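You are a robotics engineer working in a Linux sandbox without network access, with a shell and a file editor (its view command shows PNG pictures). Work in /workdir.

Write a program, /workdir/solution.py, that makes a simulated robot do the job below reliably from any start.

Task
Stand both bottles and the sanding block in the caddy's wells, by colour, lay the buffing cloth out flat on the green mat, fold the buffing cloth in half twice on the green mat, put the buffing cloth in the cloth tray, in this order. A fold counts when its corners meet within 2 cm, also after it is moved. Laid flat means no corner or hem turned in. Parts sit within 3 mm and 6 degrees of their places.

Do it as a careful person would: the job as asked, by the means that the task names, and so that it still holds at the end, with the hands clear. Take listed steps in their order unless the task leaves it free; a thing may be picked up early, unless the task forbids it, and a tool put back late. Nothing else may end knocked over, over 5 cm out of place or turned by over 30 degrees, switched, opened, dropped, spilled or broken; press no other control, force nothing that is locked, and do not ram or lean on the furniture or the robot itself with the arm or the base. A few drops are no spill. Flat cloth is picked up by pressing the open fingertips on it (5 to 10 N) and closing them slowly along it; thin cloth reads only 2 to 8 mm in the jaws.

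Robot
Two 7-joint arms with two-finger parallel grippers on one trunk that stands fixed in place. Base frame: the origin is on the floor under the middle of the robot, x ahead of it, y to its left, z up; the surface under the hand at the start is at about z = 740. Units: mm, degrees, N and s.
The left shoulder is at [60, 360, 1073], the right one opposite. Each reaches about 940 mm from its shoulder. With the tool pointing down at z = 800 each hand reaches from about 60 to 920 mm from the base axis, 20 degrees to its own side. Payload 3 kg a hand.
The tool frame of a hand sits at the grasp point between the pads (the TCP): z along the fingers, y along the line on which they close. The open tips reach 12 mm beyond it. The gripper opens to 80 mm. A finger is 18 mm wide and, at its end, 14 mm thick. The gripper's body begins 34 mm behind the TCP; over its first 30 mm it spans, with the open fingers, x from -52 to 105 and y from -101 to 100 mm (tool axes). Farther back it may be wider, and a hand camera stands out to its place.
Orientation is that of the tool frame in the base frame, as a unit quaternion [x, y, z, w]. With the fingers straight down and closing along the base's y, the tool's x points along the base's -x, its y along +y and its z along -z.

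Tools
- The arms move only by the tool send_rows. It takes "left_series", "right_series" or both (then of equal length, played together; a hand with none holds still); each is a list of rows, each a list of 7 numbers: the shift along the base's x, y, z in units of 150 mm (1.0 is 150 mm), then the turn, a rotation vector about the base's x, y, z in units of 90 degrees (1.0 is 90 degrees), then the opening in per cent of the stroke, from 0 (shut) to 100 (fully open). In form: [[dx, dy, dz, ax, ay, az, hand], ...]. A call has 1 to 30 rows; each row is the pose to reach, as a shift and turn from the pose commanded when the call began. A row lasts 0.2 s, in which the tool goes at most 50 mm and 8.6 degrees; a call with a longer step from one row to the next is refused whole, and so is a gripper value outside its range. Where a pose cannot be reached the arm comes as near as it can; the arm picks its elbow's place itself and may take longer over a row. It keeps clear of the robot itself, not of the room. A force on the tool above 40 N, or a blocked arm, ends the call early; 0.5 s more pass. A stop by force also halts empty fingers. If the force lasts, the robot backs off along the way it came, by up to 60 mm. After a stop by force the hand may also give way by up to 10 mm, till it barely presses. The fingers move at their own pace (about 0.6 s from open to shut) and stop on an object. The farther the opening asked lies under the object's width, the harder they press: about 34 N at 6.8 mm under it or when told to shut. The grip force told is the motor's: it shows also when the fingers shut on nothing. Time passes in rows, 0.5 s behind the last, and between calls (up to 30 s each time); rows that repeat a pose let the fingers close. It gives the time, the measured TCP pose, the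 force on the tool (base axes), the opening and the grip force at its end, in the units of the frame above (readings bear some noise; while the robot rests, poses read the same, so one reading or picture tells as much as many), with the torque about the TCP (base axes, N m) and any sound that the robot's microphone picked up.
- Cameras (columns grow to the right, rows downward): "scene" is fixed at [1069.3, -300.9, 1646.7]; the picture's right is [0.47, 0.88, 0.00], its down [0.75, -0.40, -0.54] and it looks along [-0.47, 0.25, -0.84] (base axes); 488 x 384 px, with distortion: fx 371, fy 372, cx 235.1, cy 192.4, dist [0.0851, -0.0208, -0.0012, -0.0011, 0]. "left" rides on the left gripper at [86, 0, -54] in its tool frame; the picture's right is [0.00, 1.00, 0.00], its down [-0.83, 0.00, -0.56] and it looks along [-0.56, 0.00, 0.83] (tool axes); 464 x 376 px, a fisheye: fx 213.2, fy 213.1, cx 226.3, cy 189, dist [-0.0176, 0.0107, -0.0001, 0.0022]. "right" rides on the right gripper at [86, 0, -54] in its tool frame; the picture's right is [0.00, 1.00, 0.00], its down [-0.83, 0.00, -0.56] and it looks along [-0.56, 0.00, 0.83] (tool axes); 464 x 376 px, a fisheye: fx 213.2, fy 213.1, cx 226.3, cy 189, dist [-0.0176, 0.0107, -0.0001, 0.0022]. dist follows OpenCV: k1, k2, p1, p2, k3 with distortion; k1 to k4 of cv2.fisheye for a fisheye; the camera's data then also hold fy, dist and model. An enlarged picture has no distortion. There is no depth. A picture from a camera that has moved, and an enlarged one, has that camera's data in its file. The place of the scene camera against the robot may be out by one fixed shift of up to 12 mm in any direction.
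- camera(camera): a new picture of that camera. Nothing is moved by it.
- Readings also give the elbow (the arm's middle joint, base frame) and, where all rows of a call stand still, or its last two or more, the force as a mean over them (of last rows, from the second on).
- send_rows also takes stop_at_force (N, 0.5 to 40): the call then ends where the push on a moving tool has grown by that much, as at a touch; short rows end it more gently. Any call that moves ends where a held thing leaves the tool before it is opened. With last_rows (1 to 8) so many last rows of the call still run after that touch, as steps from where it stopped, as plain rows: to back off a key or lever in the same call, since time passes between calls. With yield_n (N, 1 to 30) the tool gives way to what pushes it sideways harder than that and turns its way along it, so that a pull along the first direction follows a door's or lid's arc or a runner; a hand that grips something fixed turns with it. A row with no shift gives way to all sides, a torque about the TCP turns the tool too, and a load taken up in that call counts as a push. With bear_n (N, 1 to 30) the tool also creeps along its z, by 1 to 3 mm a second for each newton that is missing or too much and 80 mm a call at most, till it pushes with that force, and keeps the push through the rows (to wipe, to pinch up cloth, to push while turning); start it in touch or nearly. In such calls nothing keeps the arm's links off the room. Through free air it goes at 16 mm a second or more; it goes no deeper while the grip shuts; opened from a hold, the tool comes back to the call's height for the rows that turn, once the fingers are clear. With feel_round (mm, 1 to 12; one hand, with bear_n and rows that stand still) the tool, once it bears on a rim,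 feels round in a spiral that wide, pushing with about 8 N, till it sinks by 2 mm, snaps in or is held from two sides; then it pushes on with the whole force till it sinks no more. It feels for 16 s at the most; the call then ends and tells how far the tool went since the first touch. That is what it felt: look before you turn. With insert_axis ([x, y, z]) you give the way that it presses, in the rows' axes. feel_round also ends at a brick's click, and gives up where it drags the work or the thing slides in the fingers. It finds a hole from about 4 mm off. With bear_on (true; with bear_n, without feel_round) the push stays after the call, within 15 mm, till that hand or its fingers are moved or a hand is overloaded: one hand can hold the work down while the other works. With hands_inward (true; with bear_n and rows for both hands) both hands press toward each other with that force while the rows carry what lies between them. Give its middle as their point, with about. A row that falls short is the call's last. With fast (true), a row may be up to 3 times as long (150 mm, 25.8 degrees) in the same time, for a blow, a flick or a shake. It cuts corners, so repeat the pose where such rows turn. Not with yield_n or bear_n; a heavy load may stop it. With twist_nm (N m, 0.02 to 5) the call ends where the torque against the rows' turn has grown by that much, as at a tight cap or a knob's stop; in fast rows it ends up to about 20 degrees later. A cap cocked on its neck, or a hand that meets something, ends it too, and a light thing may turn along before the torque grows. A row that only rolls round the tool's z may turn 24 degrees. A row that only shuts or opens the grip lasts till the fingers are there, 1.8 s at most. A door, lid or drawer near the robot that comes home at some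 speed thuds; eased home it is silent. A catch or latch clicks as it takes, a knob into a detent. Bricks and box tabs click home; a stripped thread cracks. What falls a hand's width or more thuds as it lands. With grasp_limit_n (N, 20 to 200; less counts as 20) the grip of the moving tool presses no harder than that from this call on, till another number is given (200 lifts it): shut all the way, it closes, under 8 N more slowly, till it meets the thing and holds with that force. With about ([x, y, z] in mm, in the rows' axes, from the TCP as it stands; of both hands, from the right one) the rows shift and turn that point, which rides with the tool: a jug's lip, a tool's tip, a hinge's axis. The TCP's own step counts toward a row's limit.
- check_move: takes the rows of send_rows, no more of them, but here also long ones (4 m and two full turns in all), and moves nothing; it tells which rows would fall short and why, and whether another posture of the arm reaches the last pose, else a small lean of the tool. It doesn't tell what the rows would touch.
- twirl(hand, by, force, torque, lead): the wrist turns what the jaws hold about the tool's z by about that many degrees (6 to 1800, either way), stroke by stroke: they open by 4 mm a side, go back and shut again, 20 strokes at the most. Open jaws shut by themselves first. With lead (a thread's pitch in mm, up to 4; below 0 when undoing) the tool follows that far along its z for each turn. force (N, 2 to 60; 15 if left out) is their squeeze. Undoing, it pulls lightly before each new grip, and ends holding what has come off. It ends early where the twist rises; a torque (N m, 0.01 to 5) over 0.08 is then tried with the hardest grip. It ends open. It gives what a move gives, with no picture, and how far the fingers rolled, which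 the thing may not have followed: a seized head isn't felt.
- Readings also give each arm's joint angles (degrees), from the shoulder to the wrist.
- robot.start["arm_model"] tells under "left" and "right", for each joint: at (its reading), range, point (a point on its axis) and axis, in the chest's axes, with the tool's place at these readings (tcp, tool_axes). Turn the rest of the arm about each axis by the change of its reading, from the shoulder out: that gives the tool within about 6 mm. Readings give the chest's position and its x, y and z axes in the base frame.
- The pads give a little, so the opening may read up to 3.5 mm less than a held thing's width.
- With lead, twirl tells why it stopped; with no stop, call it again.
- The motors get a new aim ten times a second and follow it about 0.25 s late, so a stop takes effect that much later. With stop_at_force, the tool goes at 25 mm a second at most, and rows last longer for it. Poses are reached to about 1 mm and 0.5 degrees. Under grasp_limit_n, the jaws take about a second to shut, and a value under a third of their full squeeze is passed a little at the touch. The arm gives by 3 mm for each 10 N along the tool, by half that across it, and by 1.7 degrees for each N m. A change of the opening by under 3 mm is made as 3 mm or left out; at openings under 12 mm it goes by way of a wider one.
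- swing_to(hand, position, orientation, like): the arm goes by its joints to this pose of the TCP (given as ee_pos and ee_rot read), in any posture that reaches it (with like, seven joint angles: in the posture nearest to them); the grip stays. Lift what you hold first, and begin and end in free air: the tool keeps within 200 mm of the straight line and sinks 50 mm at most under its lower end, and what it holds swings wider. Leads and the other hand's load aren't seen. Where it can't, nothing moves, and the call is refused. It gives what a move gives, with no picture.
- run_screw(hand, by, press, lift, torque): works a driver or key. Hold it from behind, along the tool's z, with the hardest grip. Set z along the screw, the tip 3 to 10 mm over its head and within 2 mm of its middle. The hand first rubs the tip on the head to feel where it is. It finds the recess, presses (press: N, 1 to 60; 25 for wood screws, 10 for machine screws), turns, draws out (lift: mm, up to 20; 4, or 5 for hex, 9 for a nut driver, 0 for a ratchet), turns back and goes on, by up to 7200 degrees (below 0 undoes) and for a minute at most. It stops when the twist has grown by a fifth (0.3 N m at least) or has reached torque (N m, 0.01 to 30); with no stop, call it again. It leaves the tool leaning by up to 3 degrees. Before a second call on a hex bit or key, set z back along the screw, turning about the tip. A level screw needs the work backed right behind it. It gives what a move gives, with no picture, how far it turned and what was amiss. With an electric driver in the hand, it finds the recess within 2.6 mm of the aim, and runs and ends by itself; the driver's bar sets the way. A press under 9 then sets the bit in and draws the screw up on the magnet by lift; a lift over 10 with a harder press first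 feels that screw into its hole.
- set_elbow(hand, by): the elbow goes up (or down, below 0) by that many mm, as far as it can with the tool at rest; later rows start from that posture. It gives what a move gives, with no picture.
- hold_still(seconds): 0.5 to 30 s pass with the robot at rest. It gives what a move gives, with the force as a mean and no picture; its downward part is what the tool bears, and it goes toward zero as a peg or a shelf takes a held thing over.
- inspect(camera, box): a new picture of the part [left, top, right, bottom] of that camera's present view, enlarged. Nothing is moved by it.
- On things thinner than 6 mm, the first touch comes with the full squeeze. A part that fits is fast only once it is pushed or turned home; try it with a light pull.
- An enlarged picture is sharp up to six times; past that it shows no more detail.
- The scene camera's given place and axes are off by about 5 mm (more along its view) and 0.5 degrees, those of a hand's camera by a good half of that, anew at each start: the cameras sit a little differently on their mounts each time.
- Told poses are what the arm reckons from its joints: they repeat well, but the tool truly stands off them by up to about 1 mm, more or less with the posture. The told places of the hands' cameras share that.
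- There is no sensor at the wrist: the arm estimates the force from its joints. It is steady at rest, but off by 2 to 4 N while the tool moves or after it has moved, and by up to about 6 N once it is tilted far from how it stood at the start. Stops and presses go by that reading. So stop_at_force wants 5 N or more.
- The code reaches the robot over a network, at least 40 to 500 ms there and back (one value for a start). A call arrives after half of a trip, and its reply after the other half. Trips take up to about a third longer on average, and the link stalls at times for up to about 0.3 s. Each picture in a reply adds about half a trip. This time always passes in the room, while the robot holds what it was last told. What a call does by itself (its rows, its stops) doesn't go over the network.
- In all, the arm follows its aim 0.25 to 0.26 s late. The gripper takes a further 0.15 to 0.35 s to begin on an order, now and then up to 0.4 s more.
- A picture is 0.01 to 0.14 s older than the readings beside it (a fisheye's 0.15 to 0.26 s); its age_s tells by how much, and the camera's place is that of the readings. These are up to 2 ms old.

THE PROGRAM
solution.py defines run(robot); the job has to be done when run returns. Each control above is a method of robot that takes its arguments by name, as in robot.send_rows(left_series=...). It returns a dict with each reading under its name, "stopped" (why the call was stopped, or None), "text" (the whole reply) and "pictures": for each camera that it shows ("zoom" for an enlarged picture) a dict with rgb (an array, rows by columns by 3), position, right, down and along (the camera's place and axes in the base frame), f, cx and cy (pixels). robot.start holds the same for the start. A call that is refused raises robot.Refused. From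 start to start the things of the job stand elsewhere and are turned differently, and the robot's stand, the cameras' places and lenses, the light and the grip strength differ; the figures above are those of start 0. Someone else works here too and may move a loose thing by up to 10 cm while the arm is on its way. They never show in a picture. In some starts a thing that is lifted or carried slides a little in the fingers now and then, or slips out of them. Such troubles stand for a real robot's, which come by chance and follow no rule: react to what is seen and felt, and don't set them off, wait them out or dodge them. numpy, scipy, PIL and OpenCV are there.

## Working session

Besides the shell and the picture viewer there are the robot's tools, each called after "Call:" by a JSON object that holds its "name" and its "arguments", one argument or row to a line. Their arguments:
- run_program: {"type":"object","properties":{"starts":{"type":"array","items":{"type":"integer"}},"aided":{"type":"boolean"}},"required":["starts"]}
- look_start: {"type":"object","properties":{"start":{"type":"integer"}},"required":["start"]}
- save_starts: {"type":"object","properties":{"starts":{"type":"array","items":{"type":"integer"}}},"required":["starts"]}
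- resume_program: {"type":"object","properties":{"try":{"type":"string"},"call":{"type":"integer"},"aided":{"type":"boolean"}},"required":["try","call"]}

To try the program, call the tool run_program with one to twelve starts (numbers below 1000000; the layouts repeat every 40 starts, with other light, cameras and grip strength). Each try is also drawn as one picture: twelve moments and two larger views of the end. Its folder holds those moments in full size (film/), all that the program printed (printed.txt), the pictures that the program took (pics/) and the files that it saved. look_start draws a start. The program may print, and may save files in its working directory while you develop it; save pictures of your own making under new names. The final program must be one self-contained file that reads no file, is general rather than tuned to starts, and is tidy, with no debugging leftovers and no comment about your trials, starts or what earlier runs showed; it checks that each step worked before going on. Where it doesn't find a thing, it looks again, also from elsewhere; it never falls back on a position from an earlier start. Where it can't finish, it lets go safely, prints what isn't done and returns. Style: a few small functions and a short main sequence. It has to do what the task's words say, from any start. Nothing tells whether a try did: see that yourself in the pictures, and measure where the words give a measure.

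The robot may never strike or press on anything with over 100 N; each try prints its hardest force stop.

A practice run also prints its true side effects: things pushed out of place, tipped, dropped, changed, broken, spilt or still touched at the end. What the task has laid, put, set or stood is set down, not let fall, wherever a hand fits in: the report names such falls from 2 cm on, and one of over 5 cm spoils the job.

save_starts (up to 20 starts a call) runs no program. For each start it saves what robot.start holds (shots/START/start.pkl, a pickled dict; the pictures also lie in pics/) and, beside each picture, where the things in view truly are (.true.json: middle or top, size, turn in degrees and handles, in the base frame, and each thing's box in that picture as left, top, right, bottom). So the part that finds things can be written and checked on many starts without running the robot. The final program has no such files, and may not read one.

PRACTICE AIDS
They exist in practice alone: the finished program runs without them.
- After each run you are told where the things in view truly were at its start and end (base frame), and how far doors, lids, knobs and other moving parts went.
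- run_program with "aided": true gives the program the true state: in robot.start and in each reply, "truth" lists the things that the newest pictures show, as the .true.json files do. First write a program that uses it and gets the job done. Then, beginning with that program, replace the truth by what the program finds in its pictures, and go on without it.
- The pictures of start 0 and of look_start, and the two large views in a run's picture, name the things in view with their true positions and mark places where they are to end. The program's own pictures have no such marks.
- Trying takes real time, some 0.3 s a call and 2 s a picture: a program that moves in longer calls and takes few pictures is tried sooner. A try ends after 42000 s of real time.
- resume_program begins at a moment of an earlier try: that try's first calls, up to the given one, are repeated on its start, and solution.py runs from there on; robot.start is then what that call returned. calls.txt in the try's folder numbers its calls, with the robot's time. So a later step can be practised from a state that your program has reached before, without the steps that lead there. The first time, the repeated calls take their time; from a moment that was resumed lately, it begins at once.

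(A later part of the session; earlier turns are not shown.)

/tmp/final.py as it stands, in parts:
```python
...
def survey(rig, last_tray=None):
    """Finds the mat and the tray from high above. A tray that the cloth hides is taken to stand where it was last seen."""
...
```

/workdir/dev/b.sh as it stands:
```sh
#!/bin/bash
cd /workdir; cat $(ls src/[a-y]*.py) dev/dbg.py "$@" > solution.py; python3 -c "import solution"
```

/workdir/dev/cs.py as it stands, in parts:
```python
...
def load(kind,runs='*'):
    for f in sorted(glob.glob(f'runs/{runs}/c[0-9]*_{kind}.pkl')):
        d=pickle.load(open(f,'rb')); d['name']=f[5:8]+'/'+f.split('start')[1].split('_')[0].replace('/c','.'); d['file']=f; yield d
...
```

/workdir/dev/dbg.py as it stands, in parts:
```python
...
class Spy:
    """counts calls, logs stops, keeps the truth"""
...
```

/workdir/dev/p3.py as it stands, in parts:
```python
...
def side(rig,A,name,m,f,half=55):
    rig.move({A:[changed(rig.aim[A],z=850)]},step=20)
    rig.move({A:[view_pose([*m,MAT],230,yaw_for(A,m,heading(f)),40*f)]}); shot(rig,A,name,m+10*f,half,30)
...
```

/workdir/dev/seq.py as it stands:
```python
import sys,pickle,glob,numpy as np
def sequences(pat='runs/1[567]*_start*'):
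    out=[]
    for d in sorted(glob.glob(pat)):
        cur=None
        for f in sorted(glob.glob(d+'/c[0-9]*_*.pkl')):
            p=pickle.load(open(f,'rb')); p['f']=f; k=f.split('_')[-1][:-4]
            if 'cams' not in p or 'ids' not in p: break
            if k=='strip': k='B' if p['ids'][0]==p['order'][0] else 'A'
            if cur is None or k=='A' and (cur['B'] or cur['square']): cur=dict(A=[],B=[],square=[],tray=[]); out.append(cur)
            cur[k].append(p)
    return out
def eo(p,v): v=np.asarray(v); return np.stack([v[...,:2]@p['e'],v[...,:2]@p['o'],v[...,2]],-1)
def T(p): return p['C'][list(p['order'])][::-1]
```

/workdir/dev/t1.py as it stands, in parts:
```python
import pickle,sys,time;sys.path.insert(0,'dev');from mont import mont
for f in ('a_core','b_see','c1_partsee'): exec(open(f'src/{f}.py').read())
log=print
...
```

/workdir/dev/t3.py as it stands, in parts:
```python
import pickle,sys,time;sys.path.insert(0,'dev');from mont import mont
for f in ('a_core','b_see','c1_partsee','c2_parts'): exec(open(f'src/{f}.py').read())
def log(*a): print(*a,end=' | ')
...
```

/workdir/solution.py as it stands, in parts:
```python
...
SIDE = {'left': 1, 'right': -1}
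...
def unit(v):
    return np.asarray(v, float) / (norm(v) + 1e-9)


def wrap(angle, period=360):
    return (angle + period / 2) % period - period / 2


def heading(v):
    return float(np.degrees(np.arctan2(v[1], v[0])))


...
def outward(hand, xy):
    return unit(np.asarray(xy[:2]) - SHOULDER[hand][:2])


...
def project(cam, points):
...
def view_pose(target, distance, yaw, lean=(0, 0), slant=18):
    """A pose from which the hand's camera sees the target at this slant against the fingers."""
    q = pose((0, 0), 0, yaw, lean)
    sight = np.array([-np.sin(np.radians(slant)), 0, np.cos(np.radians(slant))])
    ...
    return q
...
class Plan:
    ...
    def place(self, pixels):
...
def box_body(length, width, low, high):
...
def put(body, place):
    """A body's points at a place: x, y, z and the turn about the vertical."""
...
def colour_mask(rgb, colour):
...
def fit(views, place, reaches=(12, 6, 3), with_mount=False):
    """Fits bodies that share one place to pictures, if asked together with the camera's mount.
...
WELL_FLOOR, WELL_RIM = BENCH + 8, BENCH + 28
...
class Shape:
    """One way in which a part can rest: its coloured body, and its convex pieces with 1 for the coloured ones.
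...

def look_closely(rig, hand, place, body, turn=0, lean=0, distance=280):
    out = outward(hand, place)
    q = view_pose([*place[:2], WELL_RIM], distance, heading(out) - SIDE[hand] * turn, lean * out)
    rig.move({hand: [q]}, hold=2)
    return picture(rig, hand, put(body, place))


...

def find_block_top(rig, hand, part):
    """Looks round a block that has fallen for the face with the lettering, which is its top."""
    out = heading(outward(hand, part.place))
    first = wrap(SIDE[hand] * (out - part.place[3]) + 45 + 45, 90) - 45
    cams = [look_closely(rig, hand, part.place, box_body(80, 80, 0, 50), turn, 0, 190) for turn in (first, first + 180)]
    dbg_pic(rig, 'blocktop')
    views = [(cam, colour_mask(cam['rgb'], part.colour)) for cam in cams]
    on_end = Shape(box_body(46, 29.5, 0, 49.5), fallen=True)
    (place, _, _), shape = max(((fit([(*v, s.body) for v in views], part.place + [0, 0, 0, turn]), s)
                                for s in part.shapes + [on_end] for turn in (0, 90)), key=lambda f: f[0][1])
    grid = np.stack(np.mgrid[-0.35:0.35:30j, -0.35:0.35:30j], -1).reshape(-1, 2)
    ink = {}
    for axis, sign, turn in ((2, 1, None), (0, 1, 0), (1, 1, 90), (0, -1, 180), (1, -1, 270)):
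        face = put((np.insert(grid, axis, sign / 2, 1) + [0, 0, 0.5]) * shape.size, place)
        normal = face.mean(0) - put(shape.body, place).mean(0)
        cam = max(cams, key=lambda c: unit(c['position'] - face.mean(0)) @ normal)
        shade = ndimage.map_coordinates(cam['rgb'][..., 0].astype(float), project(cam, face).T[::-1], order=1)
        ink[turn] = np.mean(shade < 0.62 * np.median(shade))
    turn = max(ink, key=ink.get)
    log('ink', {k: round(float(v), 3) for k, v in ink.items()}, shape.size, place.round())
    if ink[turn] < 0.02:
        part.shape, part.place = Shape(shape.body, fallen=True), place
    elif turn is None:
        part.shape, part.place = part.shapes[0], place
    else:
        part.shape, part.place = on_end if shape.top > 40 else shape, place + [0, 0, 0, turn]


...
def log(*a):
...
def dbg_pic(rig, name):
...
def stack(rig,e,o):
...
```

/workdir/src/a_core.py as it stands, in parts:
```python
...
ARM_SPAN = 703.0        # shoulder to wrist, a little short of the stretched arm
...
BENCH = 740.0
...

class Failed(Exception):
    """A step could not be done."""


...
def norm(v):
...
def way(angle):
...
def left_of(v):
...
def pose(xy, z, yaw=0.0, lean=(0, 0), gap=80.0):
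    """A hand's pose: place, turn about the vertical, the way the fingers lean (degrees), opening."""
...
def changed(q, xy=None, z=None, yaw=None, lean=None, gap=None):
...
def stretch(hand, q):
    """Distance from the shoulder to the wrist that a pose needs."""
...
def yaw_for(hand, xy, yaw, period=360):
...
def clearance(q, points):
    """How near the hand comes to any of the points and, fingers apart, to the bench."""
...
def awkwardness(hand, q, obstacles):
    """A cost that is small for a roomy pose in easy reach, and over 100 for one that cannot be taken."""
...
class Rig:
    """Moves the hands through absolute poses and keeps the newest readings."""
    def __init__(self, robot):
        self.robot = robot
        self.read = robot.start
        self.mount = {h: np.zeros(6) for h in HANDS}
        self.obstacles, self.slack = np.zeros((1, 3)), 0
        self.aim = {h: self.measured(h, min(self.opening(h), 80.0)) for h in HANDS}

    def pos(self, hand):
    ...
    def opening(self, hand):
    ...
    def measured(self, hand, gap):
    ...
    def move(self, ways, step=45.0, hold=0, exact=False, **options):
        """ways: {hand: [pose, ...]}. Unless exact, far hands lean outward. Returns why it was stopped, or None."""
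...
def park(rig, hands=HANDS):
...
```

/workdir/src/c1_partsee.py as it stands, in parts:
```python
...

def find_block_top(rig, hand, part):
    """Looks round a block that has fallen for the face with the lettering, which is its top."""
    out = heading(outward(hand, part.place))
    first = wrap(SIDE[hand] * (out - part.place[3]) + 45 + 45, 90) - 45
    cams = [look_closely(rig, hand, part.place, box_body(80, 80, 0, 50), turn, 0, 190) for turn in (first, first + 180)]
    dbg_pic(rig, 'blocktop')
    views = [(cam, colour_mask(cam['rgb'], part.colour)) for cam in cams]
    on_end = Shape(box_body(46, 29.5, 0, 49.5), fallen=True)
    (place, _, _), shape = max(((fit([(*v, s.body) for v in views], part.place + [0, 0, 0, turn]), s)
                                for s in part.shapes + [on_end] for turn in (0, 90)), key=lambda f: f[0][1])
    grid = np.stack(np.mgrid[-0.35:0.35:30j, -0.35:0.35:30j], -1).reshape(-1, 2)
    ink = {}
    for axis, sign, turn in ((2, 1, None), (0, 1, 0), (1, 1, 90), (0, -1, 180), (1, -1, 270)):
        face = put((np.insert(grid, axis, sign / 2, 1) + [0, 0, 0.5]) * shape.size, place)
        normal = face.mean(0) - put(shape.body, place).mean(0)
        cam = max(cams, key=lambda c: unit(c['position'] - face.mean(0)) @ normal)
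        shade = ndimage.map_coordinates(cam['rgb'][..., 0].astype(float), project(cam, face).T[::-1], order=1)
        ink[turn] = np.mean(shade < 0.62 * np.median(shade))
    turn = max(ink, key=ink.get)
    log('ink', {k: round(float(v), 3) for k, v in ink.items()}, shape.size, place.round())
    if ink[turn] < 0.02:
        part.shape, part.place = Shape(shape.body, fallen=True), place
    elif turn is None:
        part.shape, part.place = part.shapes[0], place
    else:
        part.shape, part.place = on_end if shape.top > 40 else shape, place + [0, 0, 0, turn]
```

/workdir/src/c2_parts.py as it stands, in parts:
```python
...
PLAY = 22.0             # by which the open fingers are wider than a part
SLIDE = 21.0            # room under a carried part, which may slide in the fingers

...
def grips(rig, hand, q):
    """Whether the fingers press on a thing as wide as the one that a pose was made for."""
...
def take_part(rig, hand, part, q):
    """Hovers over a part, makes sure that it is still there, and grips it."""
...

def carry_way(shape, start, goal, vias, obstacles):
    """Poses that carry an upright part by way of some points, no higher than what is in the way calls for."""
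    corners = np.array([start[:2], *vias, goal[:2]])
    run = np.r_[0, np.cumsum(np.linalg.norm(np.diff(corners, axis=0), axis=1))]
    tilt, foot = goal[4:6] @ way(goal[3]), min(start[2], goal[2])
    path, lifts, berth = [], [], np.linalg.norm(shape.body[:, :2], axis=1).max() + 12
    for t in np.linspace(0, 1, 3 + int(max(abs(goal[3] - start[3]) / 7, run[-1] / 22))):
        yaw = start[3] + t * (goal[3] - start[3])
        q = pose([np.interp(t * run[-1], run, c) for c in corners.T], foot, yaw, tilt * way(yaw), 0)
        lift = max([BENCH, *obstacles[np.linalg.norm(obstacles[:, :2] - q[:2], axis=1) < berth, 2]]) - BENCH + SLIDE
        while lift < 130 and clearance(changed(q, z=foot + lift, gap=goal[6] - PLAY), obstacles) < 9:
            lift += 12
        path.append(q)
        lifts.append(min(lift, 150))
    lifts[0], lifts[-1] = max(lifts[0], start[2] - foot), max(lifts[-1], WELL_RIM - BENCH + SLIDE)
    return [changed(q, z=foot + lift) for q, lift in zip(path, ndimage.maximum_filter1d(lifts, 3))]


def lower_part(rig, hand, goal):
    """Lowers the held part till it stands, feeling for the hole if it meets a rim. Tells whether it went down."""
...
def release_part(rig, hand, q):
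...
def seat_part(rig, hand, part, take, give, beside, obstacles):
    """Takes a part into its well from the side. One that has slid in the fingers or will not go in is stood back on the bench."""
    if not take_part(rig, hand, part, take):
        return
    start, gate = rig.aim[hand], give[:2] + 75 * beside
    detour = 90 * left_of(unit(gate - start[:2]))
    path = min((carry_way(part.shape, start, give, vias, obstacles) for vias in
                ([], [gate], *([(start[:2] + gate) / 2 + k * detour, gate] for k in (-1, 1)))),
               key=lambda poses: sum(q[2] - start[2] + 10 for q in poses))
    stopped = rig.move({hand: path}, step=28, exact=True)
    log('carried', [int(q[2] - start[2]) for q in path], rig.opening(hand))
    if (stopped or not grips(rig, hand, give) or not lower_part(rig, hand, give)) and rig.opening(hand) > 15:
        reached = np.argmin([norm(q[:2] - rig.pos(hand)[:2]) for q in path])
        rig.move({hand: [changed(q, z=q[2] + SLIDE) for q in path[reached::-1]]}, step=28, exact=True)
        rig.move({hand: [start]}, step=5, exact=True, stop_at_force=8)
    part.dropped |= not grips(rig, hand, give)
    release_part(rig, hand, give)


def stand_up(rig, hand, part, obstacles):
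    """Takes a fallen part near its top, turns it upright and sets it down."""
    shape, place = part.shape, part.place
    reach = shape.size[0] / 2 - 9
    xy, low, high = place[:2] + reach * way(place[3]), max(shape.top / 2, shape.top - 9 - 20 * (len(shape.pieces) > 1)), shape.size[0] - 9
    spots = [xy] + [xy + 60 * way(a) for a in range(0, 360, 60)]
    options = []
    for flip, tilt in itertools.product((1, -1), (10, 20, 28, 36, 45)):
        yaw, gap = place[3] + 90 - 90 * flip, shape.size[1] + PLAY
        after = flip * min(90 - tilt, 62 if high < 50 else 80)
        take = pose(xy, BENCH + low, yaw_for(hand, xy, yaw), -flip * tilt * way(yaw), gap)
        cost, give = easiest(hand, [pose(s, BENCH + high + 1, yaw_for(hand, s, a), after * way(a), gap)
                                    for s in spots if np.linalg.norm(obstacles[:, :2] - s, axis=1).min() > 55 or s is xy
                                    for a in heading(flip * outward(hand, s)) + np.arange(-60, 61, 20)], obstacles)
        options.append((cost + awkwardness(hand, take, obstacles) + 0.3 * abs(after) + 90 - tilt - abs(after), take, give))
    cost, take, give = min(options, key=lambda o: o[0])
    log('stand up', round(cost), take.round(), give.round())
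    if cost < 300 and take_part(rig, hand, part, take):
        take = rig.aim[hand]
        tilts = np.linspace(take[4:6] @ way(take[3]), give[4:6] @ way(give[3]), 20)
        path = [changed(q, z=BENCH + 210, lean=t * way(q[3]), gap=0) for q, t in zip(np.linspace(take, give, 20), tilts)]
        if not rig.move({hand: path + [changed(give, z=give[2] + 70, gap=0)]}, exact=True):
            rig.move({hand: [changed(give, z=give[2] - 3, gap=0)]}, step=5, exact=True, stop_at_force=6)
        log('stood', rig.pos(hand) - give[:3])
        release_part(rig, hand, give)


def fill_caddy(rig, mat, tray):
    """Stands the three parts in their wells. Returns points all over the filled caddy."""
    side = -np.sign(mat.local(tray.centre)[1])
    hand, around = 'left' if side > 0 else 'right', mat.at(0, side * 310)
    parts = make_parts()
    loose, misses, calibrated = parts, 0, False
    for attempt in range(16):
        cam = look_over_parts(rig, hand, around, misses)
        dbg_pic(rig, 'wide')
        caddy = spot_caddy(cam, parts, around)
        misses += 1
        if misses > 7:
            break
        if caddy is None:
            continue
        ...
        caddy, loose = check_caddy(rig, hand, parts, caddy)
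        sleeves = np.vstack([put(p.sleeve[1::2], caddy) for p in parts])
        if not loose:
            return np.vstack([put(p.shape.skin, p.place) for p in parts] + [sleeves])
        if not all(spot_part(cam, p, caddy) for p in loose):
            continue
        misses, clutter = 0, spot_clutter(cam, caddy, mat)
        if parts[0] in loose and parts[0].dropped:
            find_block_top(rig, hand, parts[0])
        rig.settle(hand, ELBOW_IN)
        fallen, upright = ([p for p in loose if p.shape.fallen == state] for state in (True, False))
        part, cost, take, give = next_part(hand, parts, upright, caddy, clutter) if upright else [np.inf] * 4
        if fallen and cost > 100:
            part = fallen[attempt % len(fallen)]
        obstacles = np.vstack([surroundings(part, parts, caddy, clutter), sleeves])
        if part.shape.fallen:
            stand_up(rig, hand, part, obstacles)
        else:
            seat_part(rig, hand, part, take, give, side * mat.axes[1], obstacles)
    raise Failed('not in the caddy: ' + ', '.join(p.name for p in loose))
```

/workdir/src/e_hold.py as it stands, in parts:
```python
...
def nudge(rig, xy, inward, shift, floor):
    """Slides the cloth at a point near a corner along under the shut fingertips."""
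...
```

```bash
cd /workdir; rm -f dev/m1.png; python3 -c "
import pickle,cv2,glob,numpy as np
ims=[]
for f in sorted(glob.glob('runs/172_start5/p1[78]_*.pkl')+glob.glob('runs/172_start5/p19_*.pkl')):
    cam,T,_,_=pickle.load(open(f,'rb')); print(f,T['sanding block'])
    im=cam['rgb'][::-1,::-1,::-1]; ims.append(cv2.resize(im,(int(im.shape[1]*330/im.shape[0]),330)))
cv2.imwrite('dev/m1.png',np.hstack(ims))" | cut -c1-330
```

```text
runs/172_start5/p17_wide.pkl {'name': 'sanding block', 'centre': [679.0, -296.0, 755.0], 'size': [50.0, 30.0, 46.0], 'yaw': -37.0, 'tilt': 90, 'foot_top_z': [740.0, 770.0]}
runs/172_start5/p18_close.pkl {'name': 'sanding block', 'centre': [679.0, -296.0, 755.0], 'size': [50.0, 30.0, 46.0], 'yaw': -37.0, 'tilt': 90, 'foot_top_z': [740.0, 770.0]}
runs/172_start5/p19_blocktop.pkl {'name': 'sanding block', 'centre': [679.0, -296.0, 755.0], 'size': [50.0, 30.0, 46.0], 'yaw': -37.0, 'tilt': 90, 'foot_top_z': [740.0, 770.0]}
```

View /workdir/dev/m1.png

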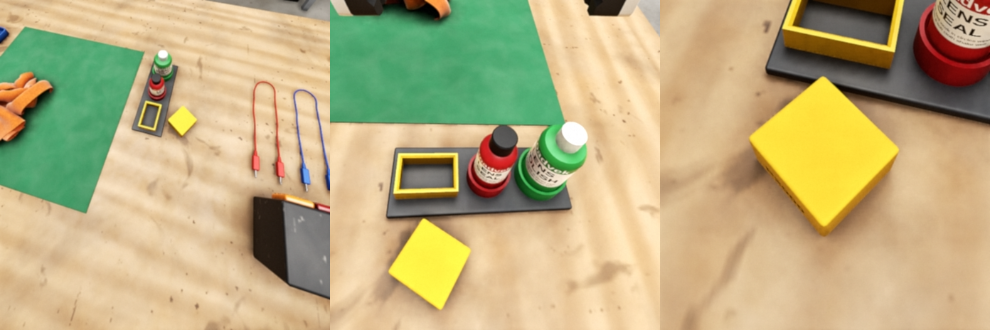

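```bash
cd /workdir; cat > /tmp/e.py <<'EOF'
import sys; sys.path.insert(0,'dev'); from ed import *
sub('c1_partsee','''def look_closely(rig, hand, place, body, turn=0, lean=0, distance=280):
    out = outward(hand, place)
    q = view_pose([*place[:2], WELL_RIM], distance, heading(out) - SIDE[hand] * turn, lean * out)''',
'''def look_closely(rig, hand, place, body, turn, lean, distance=280, slant=18):
    out = outward(hand, place)
    q = view_pose([*place[:2], WELL_RIM], distance, heading(out) - SIDE[hand] * turn, lean * out, slant)''')
fn('c1_partsee','find_block_top','''
def find_block_top(rig, hand, part, insist):
    """Looks round a block that has fallen for the face with the lettering, which is its top.
    Unless told to insist, it takes a block that stands on either end for upright."""
    begin = wrap(SIDE[hand] * (heading(outward(hand, part.place)) - part.place[3]) + 90, 90) - 45
    cams = [look_closely(rig, hand, part.place, box_body(80, 80, 0, 50), begin + turn, 0, 230, 34) for turn in (0, 90, 180, 250)]
    dbg_pic(rig, 'blocktop')
    views = [(cam, colour_mask(cam['rgb'], part.colour)) for cam in cams]
    on_end = Shape(box_body(46, 29.5, 0, 49.5), fallen=True)
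    (place, _, _), shape = max(((fit([(*v, s.body) for v in views], part.place + [0, 0, 0, turn]), s)
                                for s in part.shapes + [on_end] for turn in (0, 90)), key=lambda f: f[0][1])
    grid = np.stack(np.mgrid[-0.35:0.35:30j, -0.35:0.35:30j], -1).reshape(-1, 2)
    ink = {}
    for axis, sign, turn in ((2, 1, None), (0, 1, 0), (1, 1, 90), (0, -1, 180), (1, -1, 270)):
        face = put((np.insert(grid, axis, sign / 2, 1) + [0, 0, 0.5]) * shape.size, place)
        normal = face.mean(0) - put(shape.body, place).mean(0)
        cam = max(cams, key=lambda c: unit(c['position'] - face.mean(0)) @ normal)
        shade = ndimage.map_coordinates(cam['rgb'][..., 0].astype(float), project(cam, face).T[::-1], order=1)
        ink[turn] = np.mean(shade < 0.7 * np.median(shade))
    turn = max(ink, key=ink.get)
    log('ink', {k: round(float(v), 3) for k, v in ink.items()}, shape.size, place.round())
    if shape is part.shapes[0] and not insist or turn is None and ink[turn] > 0.01:
        part.shape, part.place = part.shapes[0], place
    else:
        part.shape, part.place = on_end if turn and turn % 180 and shape.top > 40 else Shape(shape.body, fallen=True), place
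''')
EOF
python3 - <<'EOF'
import sys; sys.path.insert(0,'/workdir'); import os; os.chdir('/workdir')
import pickle,glob,numpy as np
import solution as S
for f in sorted(glob.glob('runs/179_start84/*blocktop.pkl'))[:3]+sorted(glob.glob('runs/172_start5/*blocktop.pkl'))[:1]:
    cam,T,r,_=pickle.load(open(f,'rb')); t=T['sanding block']; d=cam['position']-np.array(t['centre']); print(t['yaw'],round(S.heading(d)),r['left_joint angles'] if '84' in f else r['right_joint angles'])
s=pickle.load(open(glob.glob('shots/0/start.pkl')[0],'rb')); print([j['range'] for j in s['arm_model']['left']['joints']] if 'joints' in s['arm_model']['left'] else s['arm_model']['left'].keys())
EOF
```

```text
45.0 88 [21.4, 42.0, -20.6, 85.8, 16.6, 55.1, -97.1]
45.0 3 [13.3, 35.8, -12.0, 94.5, 8.9, 50.6, -182.0]
164.0 33 [-0.1, 44.4, 9.9, 79.2, -8.5, 57.1, -138.1]
-37.0 -81 [37.9, 29.3, -31.4, 110.4, 20.9, 45.9, -103.7]
dict_keys(['at', 'range', 'point', 'axis', 'slides', 'tcp', 'tool_axes'])
```

```bash
cd /workdir; cat > /tmp/e.py <<'EOF'
import sys; sys.path.insert(0,'dev'); from ed import *
sub('c1_partsee','''def look_closely(rig, hand, place, body, turn=0, lean=0, distance=280):
    out = outward(hand, place)
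    q = view_pose([*place[:2], WELL_RIM], distance, heading(out) - SIDE[hand] * turn, lean * out)''',
'''def look_closely(rig, hand, place, body, turn, lean, distance=280, slant=18):
    out = outward(hand, place)
    q = view_pose([*place[:2], WELL_RIM], distance, heading(out) - SIDE[hand] * turn, lean * out, slant)''')
sub('c1_partsee','''def find_block_top(rig, hand, part):
    """Looks round a block that has fallen for the face with the lettering, which is its top."""
    out = heading(outward(hand, part.place))
    first = wrap(SIDE[hand] * (out - part.place[3]) + 45 + 45, 90) - 45
    cams = [look_closely(rig, hand, part.place, box_body(80, 80, 0, 50), turn, 0, 190) for turn in (first, first + 180)]''',
'''def find_block_top(rig, hand, part, insist):
    """Looks round a block that has fallen for the face with the lettering, which is its top.
    Unless it is to insist on that, a block that stands on either end counts as upright."""
    askew = wrap(SIDE[hand] * (heading(outward(hand, part.place)) - part.place[3]) + 90, 90) - 45
    cams = [look_closely(rig, hand, part.place, box_body(80, 80, 0, 50), askew + turn, 0, 230, 34) for turn in (0, 180)]''')
sub('c1_partsee','''    if ink[turn] < 0.02:
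        part.shape, part.place = Shape(shape.body, fallen=True), place
    elif turn is None:
        part.shape, part.place = part.shapes[0], place
''','''    if (turn is None and ink[turn] > 0.01) or (shape is part.shapes[0] and not insist):
        part.shape, part.place = part.shapes[0], place
    elif ink[turn] <= 0.01:
        part.shape, part.place = Shape(shape.body, fallen=True), place
''')
sub('c2_parts',"find_block_top(rig, hand, parts[0])","find_block_top(rig, hand, parts[0], attempt < 16)")
sub('c2_parts',"for attempt in range(16):","for attempt in range(24):")
fn('c2_parts','carry_way','''
def headroom(q, radius, obstacles):
    """How far a hand has to be lifted for itself, and a part that stands within this radius under it, to clear everything."""
    under = obstacles[np.linalg.norm(obstacles[:, :2] - q[:2], axis=1) < radius + 12, 2]
    lift = max([SKIM, *(under - BENCH + SLIDE)])
    while lift < 130 and clearance(changed(q, z=q[2] + lift, gap=q[6] - PLAY), obstacles) < 9:
        lift += 12
    return min(lift, 150)


def carry_way(radius, start, goal, vias, obstacles):
    """Poses that carry a part by way of some points, no higher than what is in the way calls for."""
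    corners = np.array([start[:2], *vias, goal[:2]])
    run = np.r_[0, np.cumsum(np.linalg.norm(np.diff(corners, axis=0), axis=1))]
    turns = np.array([(q[3], q[4:6] @ way(q[3])) for q in (start, goal)])
    count, foot = 3 + int(max(norm(turns[1] - turns[0]) / 7, run[-1] / 22)), min(start[2], goal[2])
    path = [pose([np.interp(t, run, c) for c in corners.T], foot, yaw, tilt * way(yaw), goal[6])
            for t, (yaw, tilt) in zip(np.linspace(0, run[-1], count), np.linspace(*turns, count))]
    lifts = [headroom(q, radius, obstacles) for q in path]
    return [changed(q, z=foot + lift, gap=0) for q, lift in zip(path, ndimage.maximum_filter1d(lifts, 3))]


def take_back(rig, hand, path, start):
    """Carries a part, if it is still held, back along its path and sets it down where it was taken."""
    if rig.opening(hand) > 15:
        reached = np.argmin([norm(q - rig.measured(hand, 0)) for q in path])
        rig.move({hand: [changed(q, z=q[2] + SLIDE) for q in path[reached::-1]]}, step=28, exact=True)
        rig.move({hand: [start]}, step=5, exact=True, stop_at_force=8)
''')
sub('c2_parts','''SLIDE = 21.0            # room under a carried part, which may slide in the fingers''',
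'''SKIM, SLIDE = 10.0, 21.0        # room under a carried part: over the bench, and over things, as it may slide in the fingers''')
sub('c2_parts','''    detour = 90 * left_of(unit(gate - start[:2]))
    path = min((carry_way(part.shape, start, give, vias, obstacles) for vias in''','''    detour, radius = 90 * left_of(unit(gate - start[:2])), np.linalg.norm(part.shape.body[:, :2], axis=1).max()
    path = min((carry_way(radius, start, give, vias, obstacles) for vias in''')
sub('c2_parts','''    if (stopped or not grips(rig, hand, give) or not lower_part(rig, hand, give)) and rig.opening(hand) > 15:
        reached = np.argmin([norm(q[:2] - rig.pos(hand)[:2]) for q in path])
        rig.move({hand: [changed(q, z=q[2] + SLIDE) for q in path[reached::-1]]}, step=28, exact=True)
        rig.move({hand: [start]}, step=5, exact=True, stop_at_force=8)
''','''    if stopped or not grips(rig, hand, give) or not lower_part(rig, hand, give):
        take_back(rig, hand, path, start)
''')
sub('c2_parts','''def stand_up(rig, hand, part, obstacles):
    """Takes a fallen part near its top, turns it upright and sets it down."""
''','''def ways_up(hand, part, obstacles):
    """Costs and poses for taking a fallen part near its top and setting it down upright."""
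''')
s=open('src/c2_parts.py').read()
a=s.index("    options = []\n    for flip, tilt in"); b=s.index("def fill_caddy")
s=s[:a]+'''    for flip, tilt in itertools.product((1, -1), (10, 20, 28, 36, 45)):
        yaw, gap = place[3] + 90 - 90 * flip, shape.size[1] + PLAY
        after = flip * min(90 - tilt, 62 if high < 50 else 80)
        take = pose(xy, BENCH + low, yaw_for(hand, xy, yaw), -flip * tilt * way(yaw), gap)
        gives = [pose(s, BENCH + high + 1, yaw_for(hand, s, a), after * way(a), gap)
                 for s in spots if np.linalg.norm(obstacles[:, :2] - s, axis=1).min() > 55 or s is xy
                 for a in heading(flip * outward(hand, s)) + np.arange(-60, 61, 20)]
        cost, give = min(((awkwardness(hand, q, obstacles) + max(0, stretch(hand, changed(q, lean=(0, 0))) - ARM_SPAN + 30), q)
                          for q in gives), key=first)
        yield cost + awkwardness(hand, take, obstacles) + 90 - tilt - 0.7 * abs(after), take, give


def stand_up(rig, hand, part, obstacles):
    """Turns a fallen part upright. One that lies too close to something is slid away from it instead."""
    cost, take, give = min(ways_up(hand, part, obstacles), key=first)
    log('stand up', round(cost), take.round(), give.round())
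    if cost > 250:
        xy, rig.obstacles = part.place[:2], obstacles
        away = max(map(way, range(0, 360, 30)), key=lambda w: np.linalg.norm(obstacles[:, :2] - xy - 35 * w, axis=1).min())
        nudge(rig, xy, away, 35 * away, BENCH + part.shape.top - 3)
        rig.obstacles = NOTHING
        park(rig)
    elif take_part(rig, hand, part, take):
        start = rig.aim[hand]
        path = carry_way(part.shape.size[0], changed(start, z=give[2] + 12), changed(give, z=give[2] + 12), [], obstacles)
        if rig.move({hand: path}, step=28, exact=True):
            take_back(rig, hand, path, start)
        else:
            rig.move({hand: [changed(give, z=give[2] - 3, gap=0)]}, step=5, exact=True, stop_at_force=6)
        log('stood', [int(q[2] - give[2]) for q in path], (rig.pos(hand) - give[:3]).round())
        release_part(rig, hand, give)


'''+s[b:]
open('src/c2_parts.py','w').write(s)
sub('a_core',"self.obstacles, self.slack = np.zeros((1, 3)), 0","self.obstacles, self.slack = NOTHING, 0")
sub('a_core',"\n\nclass Failed(Exception):","NOTHING = np.zeros((1, 3))      # a set of obstacles that is in nobody's way\n\n\nclass Failed(Exception):")
EOF
python3 /tmp/e.py; sed -n 18,26p src/a_core.py; cat > dev/pp.py <<'EOF'
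def run(robot):
    robot=Spy(robot); rig=Rig(robot); robot.rig=rig
    try:
        mat,tray=survey(rig); fill_caddy(rig,mat,tray); log('RESULT parts done')
    except Failed as e: print(e)
    park(rig)
EOF
dev/b.sh dev/q.py dev/pp.py
```

```text
HALF = CLOTH / 2
TRAY_SIZE, TRAY_FLOOR, TRAY_RIM = 210.0, 744.0, 765.0
OVER, CLEAR = 900.0, 1190.0     # TCP heights above the filled caddy, and above everything on the bench
LENS = np.array([86.0, 0.0, -54.0])     # hand camera in the tool frame
BODY = np.array([[(-23, -102, -105), (23, 102, -34)],       # boxes round the gripper, its camera and the wrist
                 [(-53, -24, -105), (105, 24, -49)], [(-62, -62, -280), (62, 62, -105)]])
NOTHING = np.zeros((1, 3))      # a set of obstacles that is in nobody's way
```

Call:
{"name": "resume_program", "arguments": {
  "try": "172_start5",
  "call": 60,
  "aided": true
}}

```text
start 5: the program ran to its end; ended at 662 s after 218 calls; force stops 0; side effects: none; picture: runs/180_start5/film.png
truly, at the start (base frame, mm): polish bottle middle [763.0, -383.0, 790.0], turned -50.0 degrees; sealant bottle middle [537.0, -292.0, 786.0], turned -34.0 degrees; sanding block middle [659.0, -336.0, 763.0], turned -30.0 degrees; buffing cloth middle [646.0, 117.0, 762.0], its own corners [[696.0, 48.0, 743.0], [738.0, 115.0, 757.0], [568.0, 120.0, 743.0], [608.0, 59.0, 754.0]], 24% lying open; green mat top [686.0, 50.0, 742.0], turned 86.0 degrees; cloth tray top [773.0, 383.0, 744.0], turned 80.0 degrees; right lamp cluster middle [518.0, -525.0, 804.0], turned 86.0 degrees; red plug middle [621.0, -462.0, 746.0], turned 86.0 degrees; cloth tray middle [773.0, 383.0, 752.0], turned 80.0 degrees; polishing caddy middle [736.0, -225.0, 754.0], turned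 176.0 degrees; red plug middle [617.0, -512.0, 746.0], turned 86.0 degrees
truly, at the end (base frame, mm): polish bottle middle [798.0, -230.0, 798.0], turned -67.0 degrees; sealant bottle middle [740.0, -225.0, 794.0], turned -36.0 degrees; sanding block middle [698.0, -287.0, 755.0], turned -86.0 degrees; buffing cloth middle [646.0, 117.0, 762.0], its own corners [[696.0, 48.0, 743.0], [738.0, 115.0, 757.0], [568.0, 120.0, 743.0], [608.0, 59.0, 754.0]], 24% lying open; green mat top [686.0, 50.0, 742.0], turned 86.0 degrees; cloth tray top [773.0, 383.0, 744.0], turned 80.0 degrees; right lamp cluster middle [518.0, -525.0, 804.0], turned 86.0 degrees; wiring chart middle [339.0, -717.0, 930.0], turned 86.0 degrees
not in the caddy: sanding block
```

```bash
cd /workdir; d=$(ls -d runs/* | tail -1); echo $d; grep -nE 'stand up|stood|ink|nudge|call [0-9]+ [A-Za-z]|carried|RESULT' $d/log.txt | cut -c1-200 | head -40
```

```text
runs/180_start5
26:  STOP call 32 stopped in row 2 (right hand): the force on the tool changed by as much as was asked; the commanded pose now lies on the row's line, as far along as the tool got
41:  STOP call 44 stopped in row 2 (right hand): the force on the tool changed by as much as was asked; the commanded pose now lies on the row's line, as far along as the tool got
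56:  STOP call 56 stopped in row 2 (right hand): the force on the tool changed by as much as was asked; the commanded pose now lies on the row's line, as far along as the tool got
69:  STOP call 66 stopped in row 3 (right hand): the force on the tool changed by as much as was asked; the commanded pose now lies on the row's line, as far along as the tool got
83:  STOP call 77 stopped in row 2 (right hand): the force on the tool changed by as much as was asked; the commanded pose now lies on the row's line, as far along as the tool got
96:  STOP call 87 stopped in row 2 (right hand): the force on the tool changed by as much as was asked; the commanded pose now lies on the row's line, as far along as the tool got
108:  STOP call 96 stopped in row 2 (right hand): the force on the tool changed by as much as was asked; the commanded pose now lies on the row's line, as far along as the tool got
121:  STOP call 106 stopped in row 2 (right hand): the force on the tool changed by as much as was asked; the commanded pose now lies on the row's line, as far along as the tool got
134:  STOP call 116 stopped in row 4 (right hand): the force on the tool changed by as much as was asked; the commanded pose now lies on the row's line, as far along as the tool got
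147:  STOP call 126 stopped in row 2 (right hand): the force on the tool changed by as much as was asked; the commanded pose now lies on the row's line, as far along as the tool got
159:  STOP call 135 stopped in row 2 (right hand): the force on the tool changed by as much as was asked; the commanded pose now lies on the row's line, as far along as the tool got
184:  STOP call 156 stopped in row 2 (right hand): the force on the tool changed by as much as was asked; the commanded pose now lies on the row's line, as far along as the tool got
197:  STOP call 166 stopped in row 2 (right hand): the force on the tool changed by as much as was asked; the commanded pose now lies on the row's line, as far along as the tool got
209:  STOP call 175 stopped in row 2 (right hand): the force on the tool changed by as much as was asked; the commanded pose now lies on the row's line, as far along as the tool got
222:  STOP call 185 stopped in row 2 (right hand): the force on the tool changed by as much as was asked; the commanded pose now lies on the row's line, as far along as the tool got
234:  STOP call 194 stopped in row 2 (right hand): the force on the tool changed by as much as was asked; the commanded pose now lies on the row's line, as far along as the tool got
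247:  STOP call 204 stopped in row 2 (right hand): the force on the tool changed by as much as was asked; the commanded pose now lies on the row's line, as far along as the tool got
261:  STOP call 215 stopped in row 2 (right hand): the force on the tool changed by as much as was asked; the commanded pose now lies on the row's line, as far along as the tool got
```

```bash
cd /workdir; sed -n 1,42p runs/180_start5/log.txt | grep -vE '^p[0-9]|seated' | cut -c1-130
```

```text
caddy [ 737.7 -222.3  740.   355.8] 0.62 0.65
calibrated [ 736.1 -225.   740.   355.8] 0.76 [ 2.19 -0.74 -2.88  0.08  0.09  0.1 ]
close [ 735.6 -224.8  740.   356.2] [736.0, -225.0, 754.0]
   sanding block [ 674.7 -294.2  740.   125.8] 0.86 False
order [('sanding block', 133)]
hover sanding block [ 2.4 -0.3  0.   0.9] 0.78 [ 675. -294.  777.  -54.  -26.   36.   52.]
grip 45.6 21.7 [ 677.  -294.3  776.6]
settle right [74.4, 14.4, -72.7, 94.0, 13.8, 82.0, -9.4] -> [46.2, 6.3, -38.7, 94.6, 3.8, 80.5, -2.4] 2.0 None
caddy [ 735.8 -224.3  740.   355.6] 0.7 0.6
close [ 735.8 -224.7  740.   356.3] [736.0, -225.0, 754.0]
   sanding block [ 667.3 -292.4  740.   124.8] 0.85 False
order [('sanding block', 164)]
hover sanding block [ 2.9 -4.3  0.   0.7] 0.79 [ 667. -292.  777.  -55.  -26.   37.   52.]
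  STOP call 32 stopped in row 2 (right hand): the force on the tool changed by as much as was asked; the commanded pose now lies o
caddy [ 525.6 -547.5  740.    88. ] 0.07 0.61
caddy [ 735.6 -224.3  740.    -4.2] 0.77 0.64
close [ 735.9 -224.9  740.    -3.8] [736.0, -225.0, 754.0]
   sanding block [ 674.1 -291.   740.   147.3] 0.84 False
settle right [31.0, 20.1, -21.0, 110.4, 10.9, 41.0, -76.9] -> [41.0, 21.9, -31.8, 110.2, 17.2, 41.9, -80.9] 2.2 None
order [('sanding block', 204)]
hover sanding block [-4.8  0.9  0.   5. ] 0.69 [ 674. -291.  777.  -33.   30.  -19.   52.]
  STOP call 44 stopped in row 2 (right hand): the force on the tool changed by as much as was asked; the commanded pose now lies o
settle right [74.5, 13.7, -72.4, 94.4, 13.1, 81.8, -8.9] -> [47.1, 6.3, -39.8, 94.7, 3.9, 80.7, -2.6] 2.0 None
```

```bash
cd /workdir; sed -i 's/\.dropped/.upset/g' src/c1_partsee.py src/c2_parts.py; python3 - <<'EOF'
import sys; sys.path.insert(0,'dev'); from ed import *
sub('c2_parts','''    if not take_part(rig, hand, part, take):
        return
''','''    if not take_part(rig, hand, part, take):
        return False
''')
sub('c2_parts','''    part.upset |= not grips(rig, hand, give)
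    release_part(rig, hand, give)
''','''    kept = grips(rig, hand, give)
    release_part(rig, hand, give)
    return kept
''')
sub('c2_parts','''    """Takes a part into its well from the side. One that has slid in the fingers or will not go in is stood back on the bench."""''',
'''    """Takes a part into its well from the side. One that has slid in the fingers or will not go in is stood back
    on the bench. Tells whether it was held all the way."""''')
sub('c2_parts',"            seat_part(rig, hand, part, take, give, side","            part.upset |= not seat_part(rig, hand, part, take, give, side")
EOF
dev/b.sh dev/q.py dev/pp.py
```

```text
(no output)
```

Call:
{"name": "resume_program", "arguments": {
  "try": "172_start5",
  "call": 60,
  "aided": true
}}

```text
start 5: the program ran to its end; ended at 313 s after 70 calls; force stops 0; side effects: none; picture: runs/181_start5/film.png
truly, at the start (base frame, mm): polish bottle middle [763.0, -383.0, 790.0], turned -50.0 degrees; sealant bottle middle [537.0, -292.0, 786.0], turned -34.0 degrees; sanding block middle [659.0, -336.0, 763.0], turned -30.0 degrees; buffing cloth middle [646.0, 117.0, 762.0], its own corners [[696.0, 48.0, 743.0], [738.0, 115.0, 757.0], [568.0, 120.0, 743.0], [608.0, 59.0, 754.0]], 24% lying open; green mat top [686.0, 50.0, 742.0], turned 86.0 degrees; cloth tray top [773.0, 383.0, 744.0], turned 80.0 degrees; right lamp cluster middle [518.0, -525.0, 804.0], turned 86.0 degrees; red plug middle [621.0, -462.0, 746.0], turned 86.0 degrees; cloth tray middle [773.0, 383.0, 752.0], turned 80.0 degrees; polishing caddy middle [736.0, -225.0, 754.0], turned 176.0 degrees; red plug middle [617.0, -512.0, 746.0], turned 86.0 degrees
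truly, at the end (base frame, mm): polish bottle middle [798.0, -230.0, 798.0], turned -67.0 degrees; sealant bottle middle [740.0, -225.0, 794.0], turned -36.0 degrees; sanding block middle [678.0, -221.0, 771.0], turned 176.0 degrees; buffing cloth middle [646.0, 117.0, 762.0], its own corners [[696.0, 48.0, 743.0], [738.0, 115.0, 757.0], [568.0, 120.0, 743.0], [608.0, 59.0, 754.0]], 24% lying open; green mat top [686.0, 50.0, 742.0], turned 86.0 degrees; cloth tray top [773.0, 383.0, 744.0], turned 80.0 degrees; right lamp cluster middle [518.0, -525.0, 804.0], turned 86.0 degrees; wiring chart middle [339.0, -717.0, 930.0], turned 86.0 degrees
```

Call:
{"name": "resume_program", "arguments": {
  "try": "179_start84",
  "call": 59,
  "aided": true
}}

```text
start 84: the program ran to its end; ended at 1068 s after 409 calls; force stops 0; side effects: none; picture: runs/182_start84/film.png
truly, at the start (base frame, mm): polish bottle middle [500.0, 271.0, 790.0], turned -179.0 degrees; sealant bottle middle [717.0, 332.0, 786.0], turned 171.0 degrees; sanding block middle [834.0, 325.0, 763.0], turned 152.0 degrees; buffing cloth middle [665.0, 28.0, 765.0], its own corners [[630.0, 94.0, 743.0], [582.0, 19.0, 763.0], [744.0, 19.0, 743.0], [751.0, 83.0, 754.0]], 23% lying open; green mat top [695.0, -16.0, 742.0], turned -94.0 degrees; cloth tray top [596.0, -376.0, 744.0], turned -103.0 degrees; cloth tray middle [596.0, -376.0, 752.0], turned -103.0 degrees; polishing caddy middle [645.0, 258.0, 754.0], turned -4.0 degrees
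truly, at the end (base frame, mm): polish bottle middle [583.0, 263.0, 798.0], turned -158.0 degrees; sealant bottle middle [641.0, 259.0, 794.0], turned 169.0 degrees; sanding block middle [941.0, 283.0, 755.0], turned 39.0 degrees; buffing cloth middle [665.0, 28.0, 765.0], its own corners [[630.0, 94.0, 743.0], [582.0, 19.0, 763.0], [744.0, 19.0, 743.0], [751.0, 83.0, 754.0]], 23% lying open; green mat top [695.0, -16.0, 742.0], turned -94.0 degrees; cloth tray top [596.0, -376.0, 744.0], turned -103.0 degrees
not in the caddy: sanding block
```

```bash
cd /workdir; for d in $(ls -d runs/* | tail -2); do echo $d; grep -E 'stand up|stood|ink|nudge|call [0-9]+ (left|right|heard)|left the tool|carried|RESULT' $d/log.txt | cut -c1-160 | head -24; done
```

```text
runs/181_start5
ink {None: 0.0, 0: 0.0, 90: 0.0, 180: 0.032, 270: 0.0} [46.  49.5 30. ] [ 675. -292.  740.   34.]
stand up 139 [ 663. -299.  761.   34.    8.    6.   72.] [ 633. -351.  778.  121.   32.  -53.   72.]
stood [22, 22, 22, 22, 22, 22, 22, 22, 22, 22, 22, 22, 22, 22, 22, 22, 22, 22, 22] [0. 0. 4.]
ink {None: 0.087, 0: 0.0, 90: 0.0, 180: 0.0, 270: 0.0} [49.5 29.5 46. ] [ 627. -341.  740.   30.]
carried [10, 10, 10, 10, 10, 10, 10, 10, 10, 10, 10, 10, 10, 46, 46, 46, 46, 46, 49, 49, 49, 49, 49] 30.0
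RESULT parts done
runs/182_start84
ink {None: 0.0, 0: 0.0, 90: 0.0, 180: 0.06, 270: 0.0} [46.  49.5 30. ] [774. 319. 740. 136.]
stand up 240 [ 784.  310.  761. -224.  -14.   14.   72.] [ 814.  361.  778. -120.   31.   54.   72.]
  STOP call 40 stopped in row 23 (left hand): the held thing left the tool; the commanded pose is now the measured one
stood [22, 22, 22, 22, 22, 22, 22, 22, 22, 22, 22, 22, 22, 22, 22, 22, 22, 34, 34, 34, 22] [-26. -44.   5.]
ink {None: 0.0, 0: 0.0, 90: 0.0, 180: 0.064, 270: 0.0} [46.  49.5 30. ] [827. 329. 740. 129.]
stand up 623 [836. 318. 761. 129.  -6.   8.  72.] [ 806.  266.  778. -127.   37.   49.   72.]
  nudge [35.  0.] 3.2 -0.6 3.0
ink {None: 0.0, 0: 0.0, 90: 0.0, 180: 0.07, 270: 0.0} [46.  49.5 30. ] [860. 328. 740. 129.]
stand up 1259 [869. 318. 761. 129.  -6.   8.  72.] [ 809.  318.  778. -123.   34.   52.   72.]
  nudge [ 30. -18.] 3.1 1.4 1.6
ink {None: 0.0, 0: 0.0, 90: 0.0, 180: 0.063, 270: 0.0} [46.  49.5 30. ] [890. 311. 740. 129.]
stand up 1911 [899. 300. 761. 129.  -6.   8.  72.] [ 839.  300.  778. -124.   35.   51.   72.]
  nudge [ 30. -18.] 3.1 0.7 2.9
  call 93 left hand out of reach, approached as far as the arm can: row 8 (row 8: the arm is stretched; short by 3.0 mm and 0.0 degrees)
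ink {None: 0.0, 0: 0.0, 90: 0.0, 180: 0.052, 270: 0.0} [46.  49.5 30. ] [906. 301. 740. 129.]
stand up 2256 [915. 290. 761. 129.  -6.   8.  72.] [ 855.  290.  778. -125.   36.   51.   72.]
  nudge [ 30. -18.] 3.1 -0.7 2.9
ink {None: 0.0, 0: 0.0, 90: 0.0, 180: 0.024, 270: 0.0} [46.  49.5 30. ] [936. 284. 740. 129.]
stand up 2919 [945. 273. 761. 129.  -6.   8.  72.] [ 885.  273.  778. -126.   36.   50.   72.]
  nudge [ 30. -18.] 2.9 1.1 4.5
  call 127 left hand out of reach, approached as far as the arm can: row 3 (row 3: the arm is stretched; short by 3.0 mm and 0.0 degrees)
ink {None: 0.0, 0: 0.0, 90: 0.0, 180: 0.021, 270: 0.0} [46.  49.5 30. ] [939. 282. 740. 129.]
stand up 2993 [948. 271. 761. 129.  -6.   8.  72.] [ 888.  271.  778. -126.   37.   50.   72.]
  nudge [ 30. -18.] 2.9 0.9 1.7
```

```bash
cd /workdir; python3 - <<'EOF'
import sys; sys.path.insert(0,'dev'); from ed import *
sub('c2_parts','def ways_up(hand, part, obstacles):','def ways_up(hand, shape, place, obstacles):')
sub('c2_parts','''    shape, place = part.shape, part.place
    reach = shape.size[0] / 2 - 9
    xy, low, high = place[:2] + reach * way(place[3]), max(shape.top / 2, shape.top - 9 - 20 * (len(shape.pieces) > 1)), shape.size[0] - 9
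''','''    xy = place[:2] + (shape.size[0] / 2 - 9) * way(place[3])
    low, high = shape.top / 2 if len(shape.pieces) > 1 else shape.top - 9, shape.size[0] - 9
''')
sub('c2_parts','''One that lies too close to something is slid away from it instead."""
    cost, take, give = min(ways_up(hand, part, obstacles), key=first)
''','''One that lies where the hand cannot do that is slid toward a better place instead."""
    def best(shift):
        return min(ways_up(hand, part.shape, part.place + [*shift, 0, 0], obstacles), key=first)

    cost, take, give = best((0, 0))
''')
sub('c2_parts','''        xy, rig.obstacles = part.place[:2], obstacles
        away = max(map(way, range(0, 360, 30)), key=lambda w: np.linalg.norm(obstacles[:, :2] - xy - 35 * w, axis=1).min())
        nudge(rig, xy, away, 35 * away, BENCH + part.shape.top - 3)
''','''        away, rig.obstacles = min(map(way, range(0, 360, 45)), key=lambda w: best(35 * w)[0]), obstacles
        nudge(rig, part.place[:2], away, 35 * away, BENCH + part.shape.top - 3)
''')
sub('c2_parts','if cost > 250:','if cost > 200:')
EOF
dev/b.sh dev/q.py dev/pp.py; cat dev/v4.py | head -40; for d in runs/179_*; do echo -n "${d#*start}: "; grep 'RESULT curl' $d/log.txt | awk '{printf "%s ", $3}'; echo; done
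```

```text
import sys;sys.path.insert(0,'dev');sys.path.insert(0,'.')
from seq import *; from vq import sheet,tile
import solution as S
def stack(p):
    cams=iter(p['cams']); S.look_at_corner=lambda *a:next(cams); return S.Stack(None,p['c'],p['inward'],p['floor'])
if __name__=='__main__':
    F=sorted(glob.glob(sys.argv[1]))
    for f in F:
        p=pickle.load(open(f,'rb')); s=stack(p); print(f[-14:],p['C'][p['ids'][0],2]-742,(s.top-p['C'][p['ids'][0]]).round(1),s.hem[30:200:14,2].round().astype(int))
42: 0:0~4 0:1~0 3:1~6 3:0~0 2:10~8 2:8~8 2:8~6 2:6~4 1:0~0 
43: 1:0~2 2:0~1 3:17~8 3:4~3 3:4~5 3:5~4 0:3~2 
45: 2:5~4 2:4~2 1:17~13 1:15~12 1:7~6 1:10~10 0:9~10 0:8~6 0:11~10 0:13~10 3:0~3 3:0~1 
47: 0:0~1 1:0~0 2:0~4 2:0~3 2:0~3 2:0~3 3:0~8 3:0~4 3:0~3 3:0~2 
49: 0:0~0 1:0~17 1:0~17 1:0~14 1:0~10 2:0~1 3:0~8 3:0~2 
50: 3:0~0 2:0~0 1:0~0 0:8~5 0:7~6 0:7~5 0:7~4 
51: 2:0~1 3:11~7 3:11~8 3:11~8 3:11~7 0:4~7 0:0~3 1:0~8 1:0~2 
52: 2:0~2 3:5~4 3:2~1 0:0~1 1:0~0 
57: 1:0~0 2:0~1 3:10~0 0:3~6 0:0~0 
80: 1:0~0 2:0~3 2:0~2 3:0~2 0:0~1 
81: 0:6~2 1:0~1 2:11~4 2:9~1 3:0~0 
84: 
```

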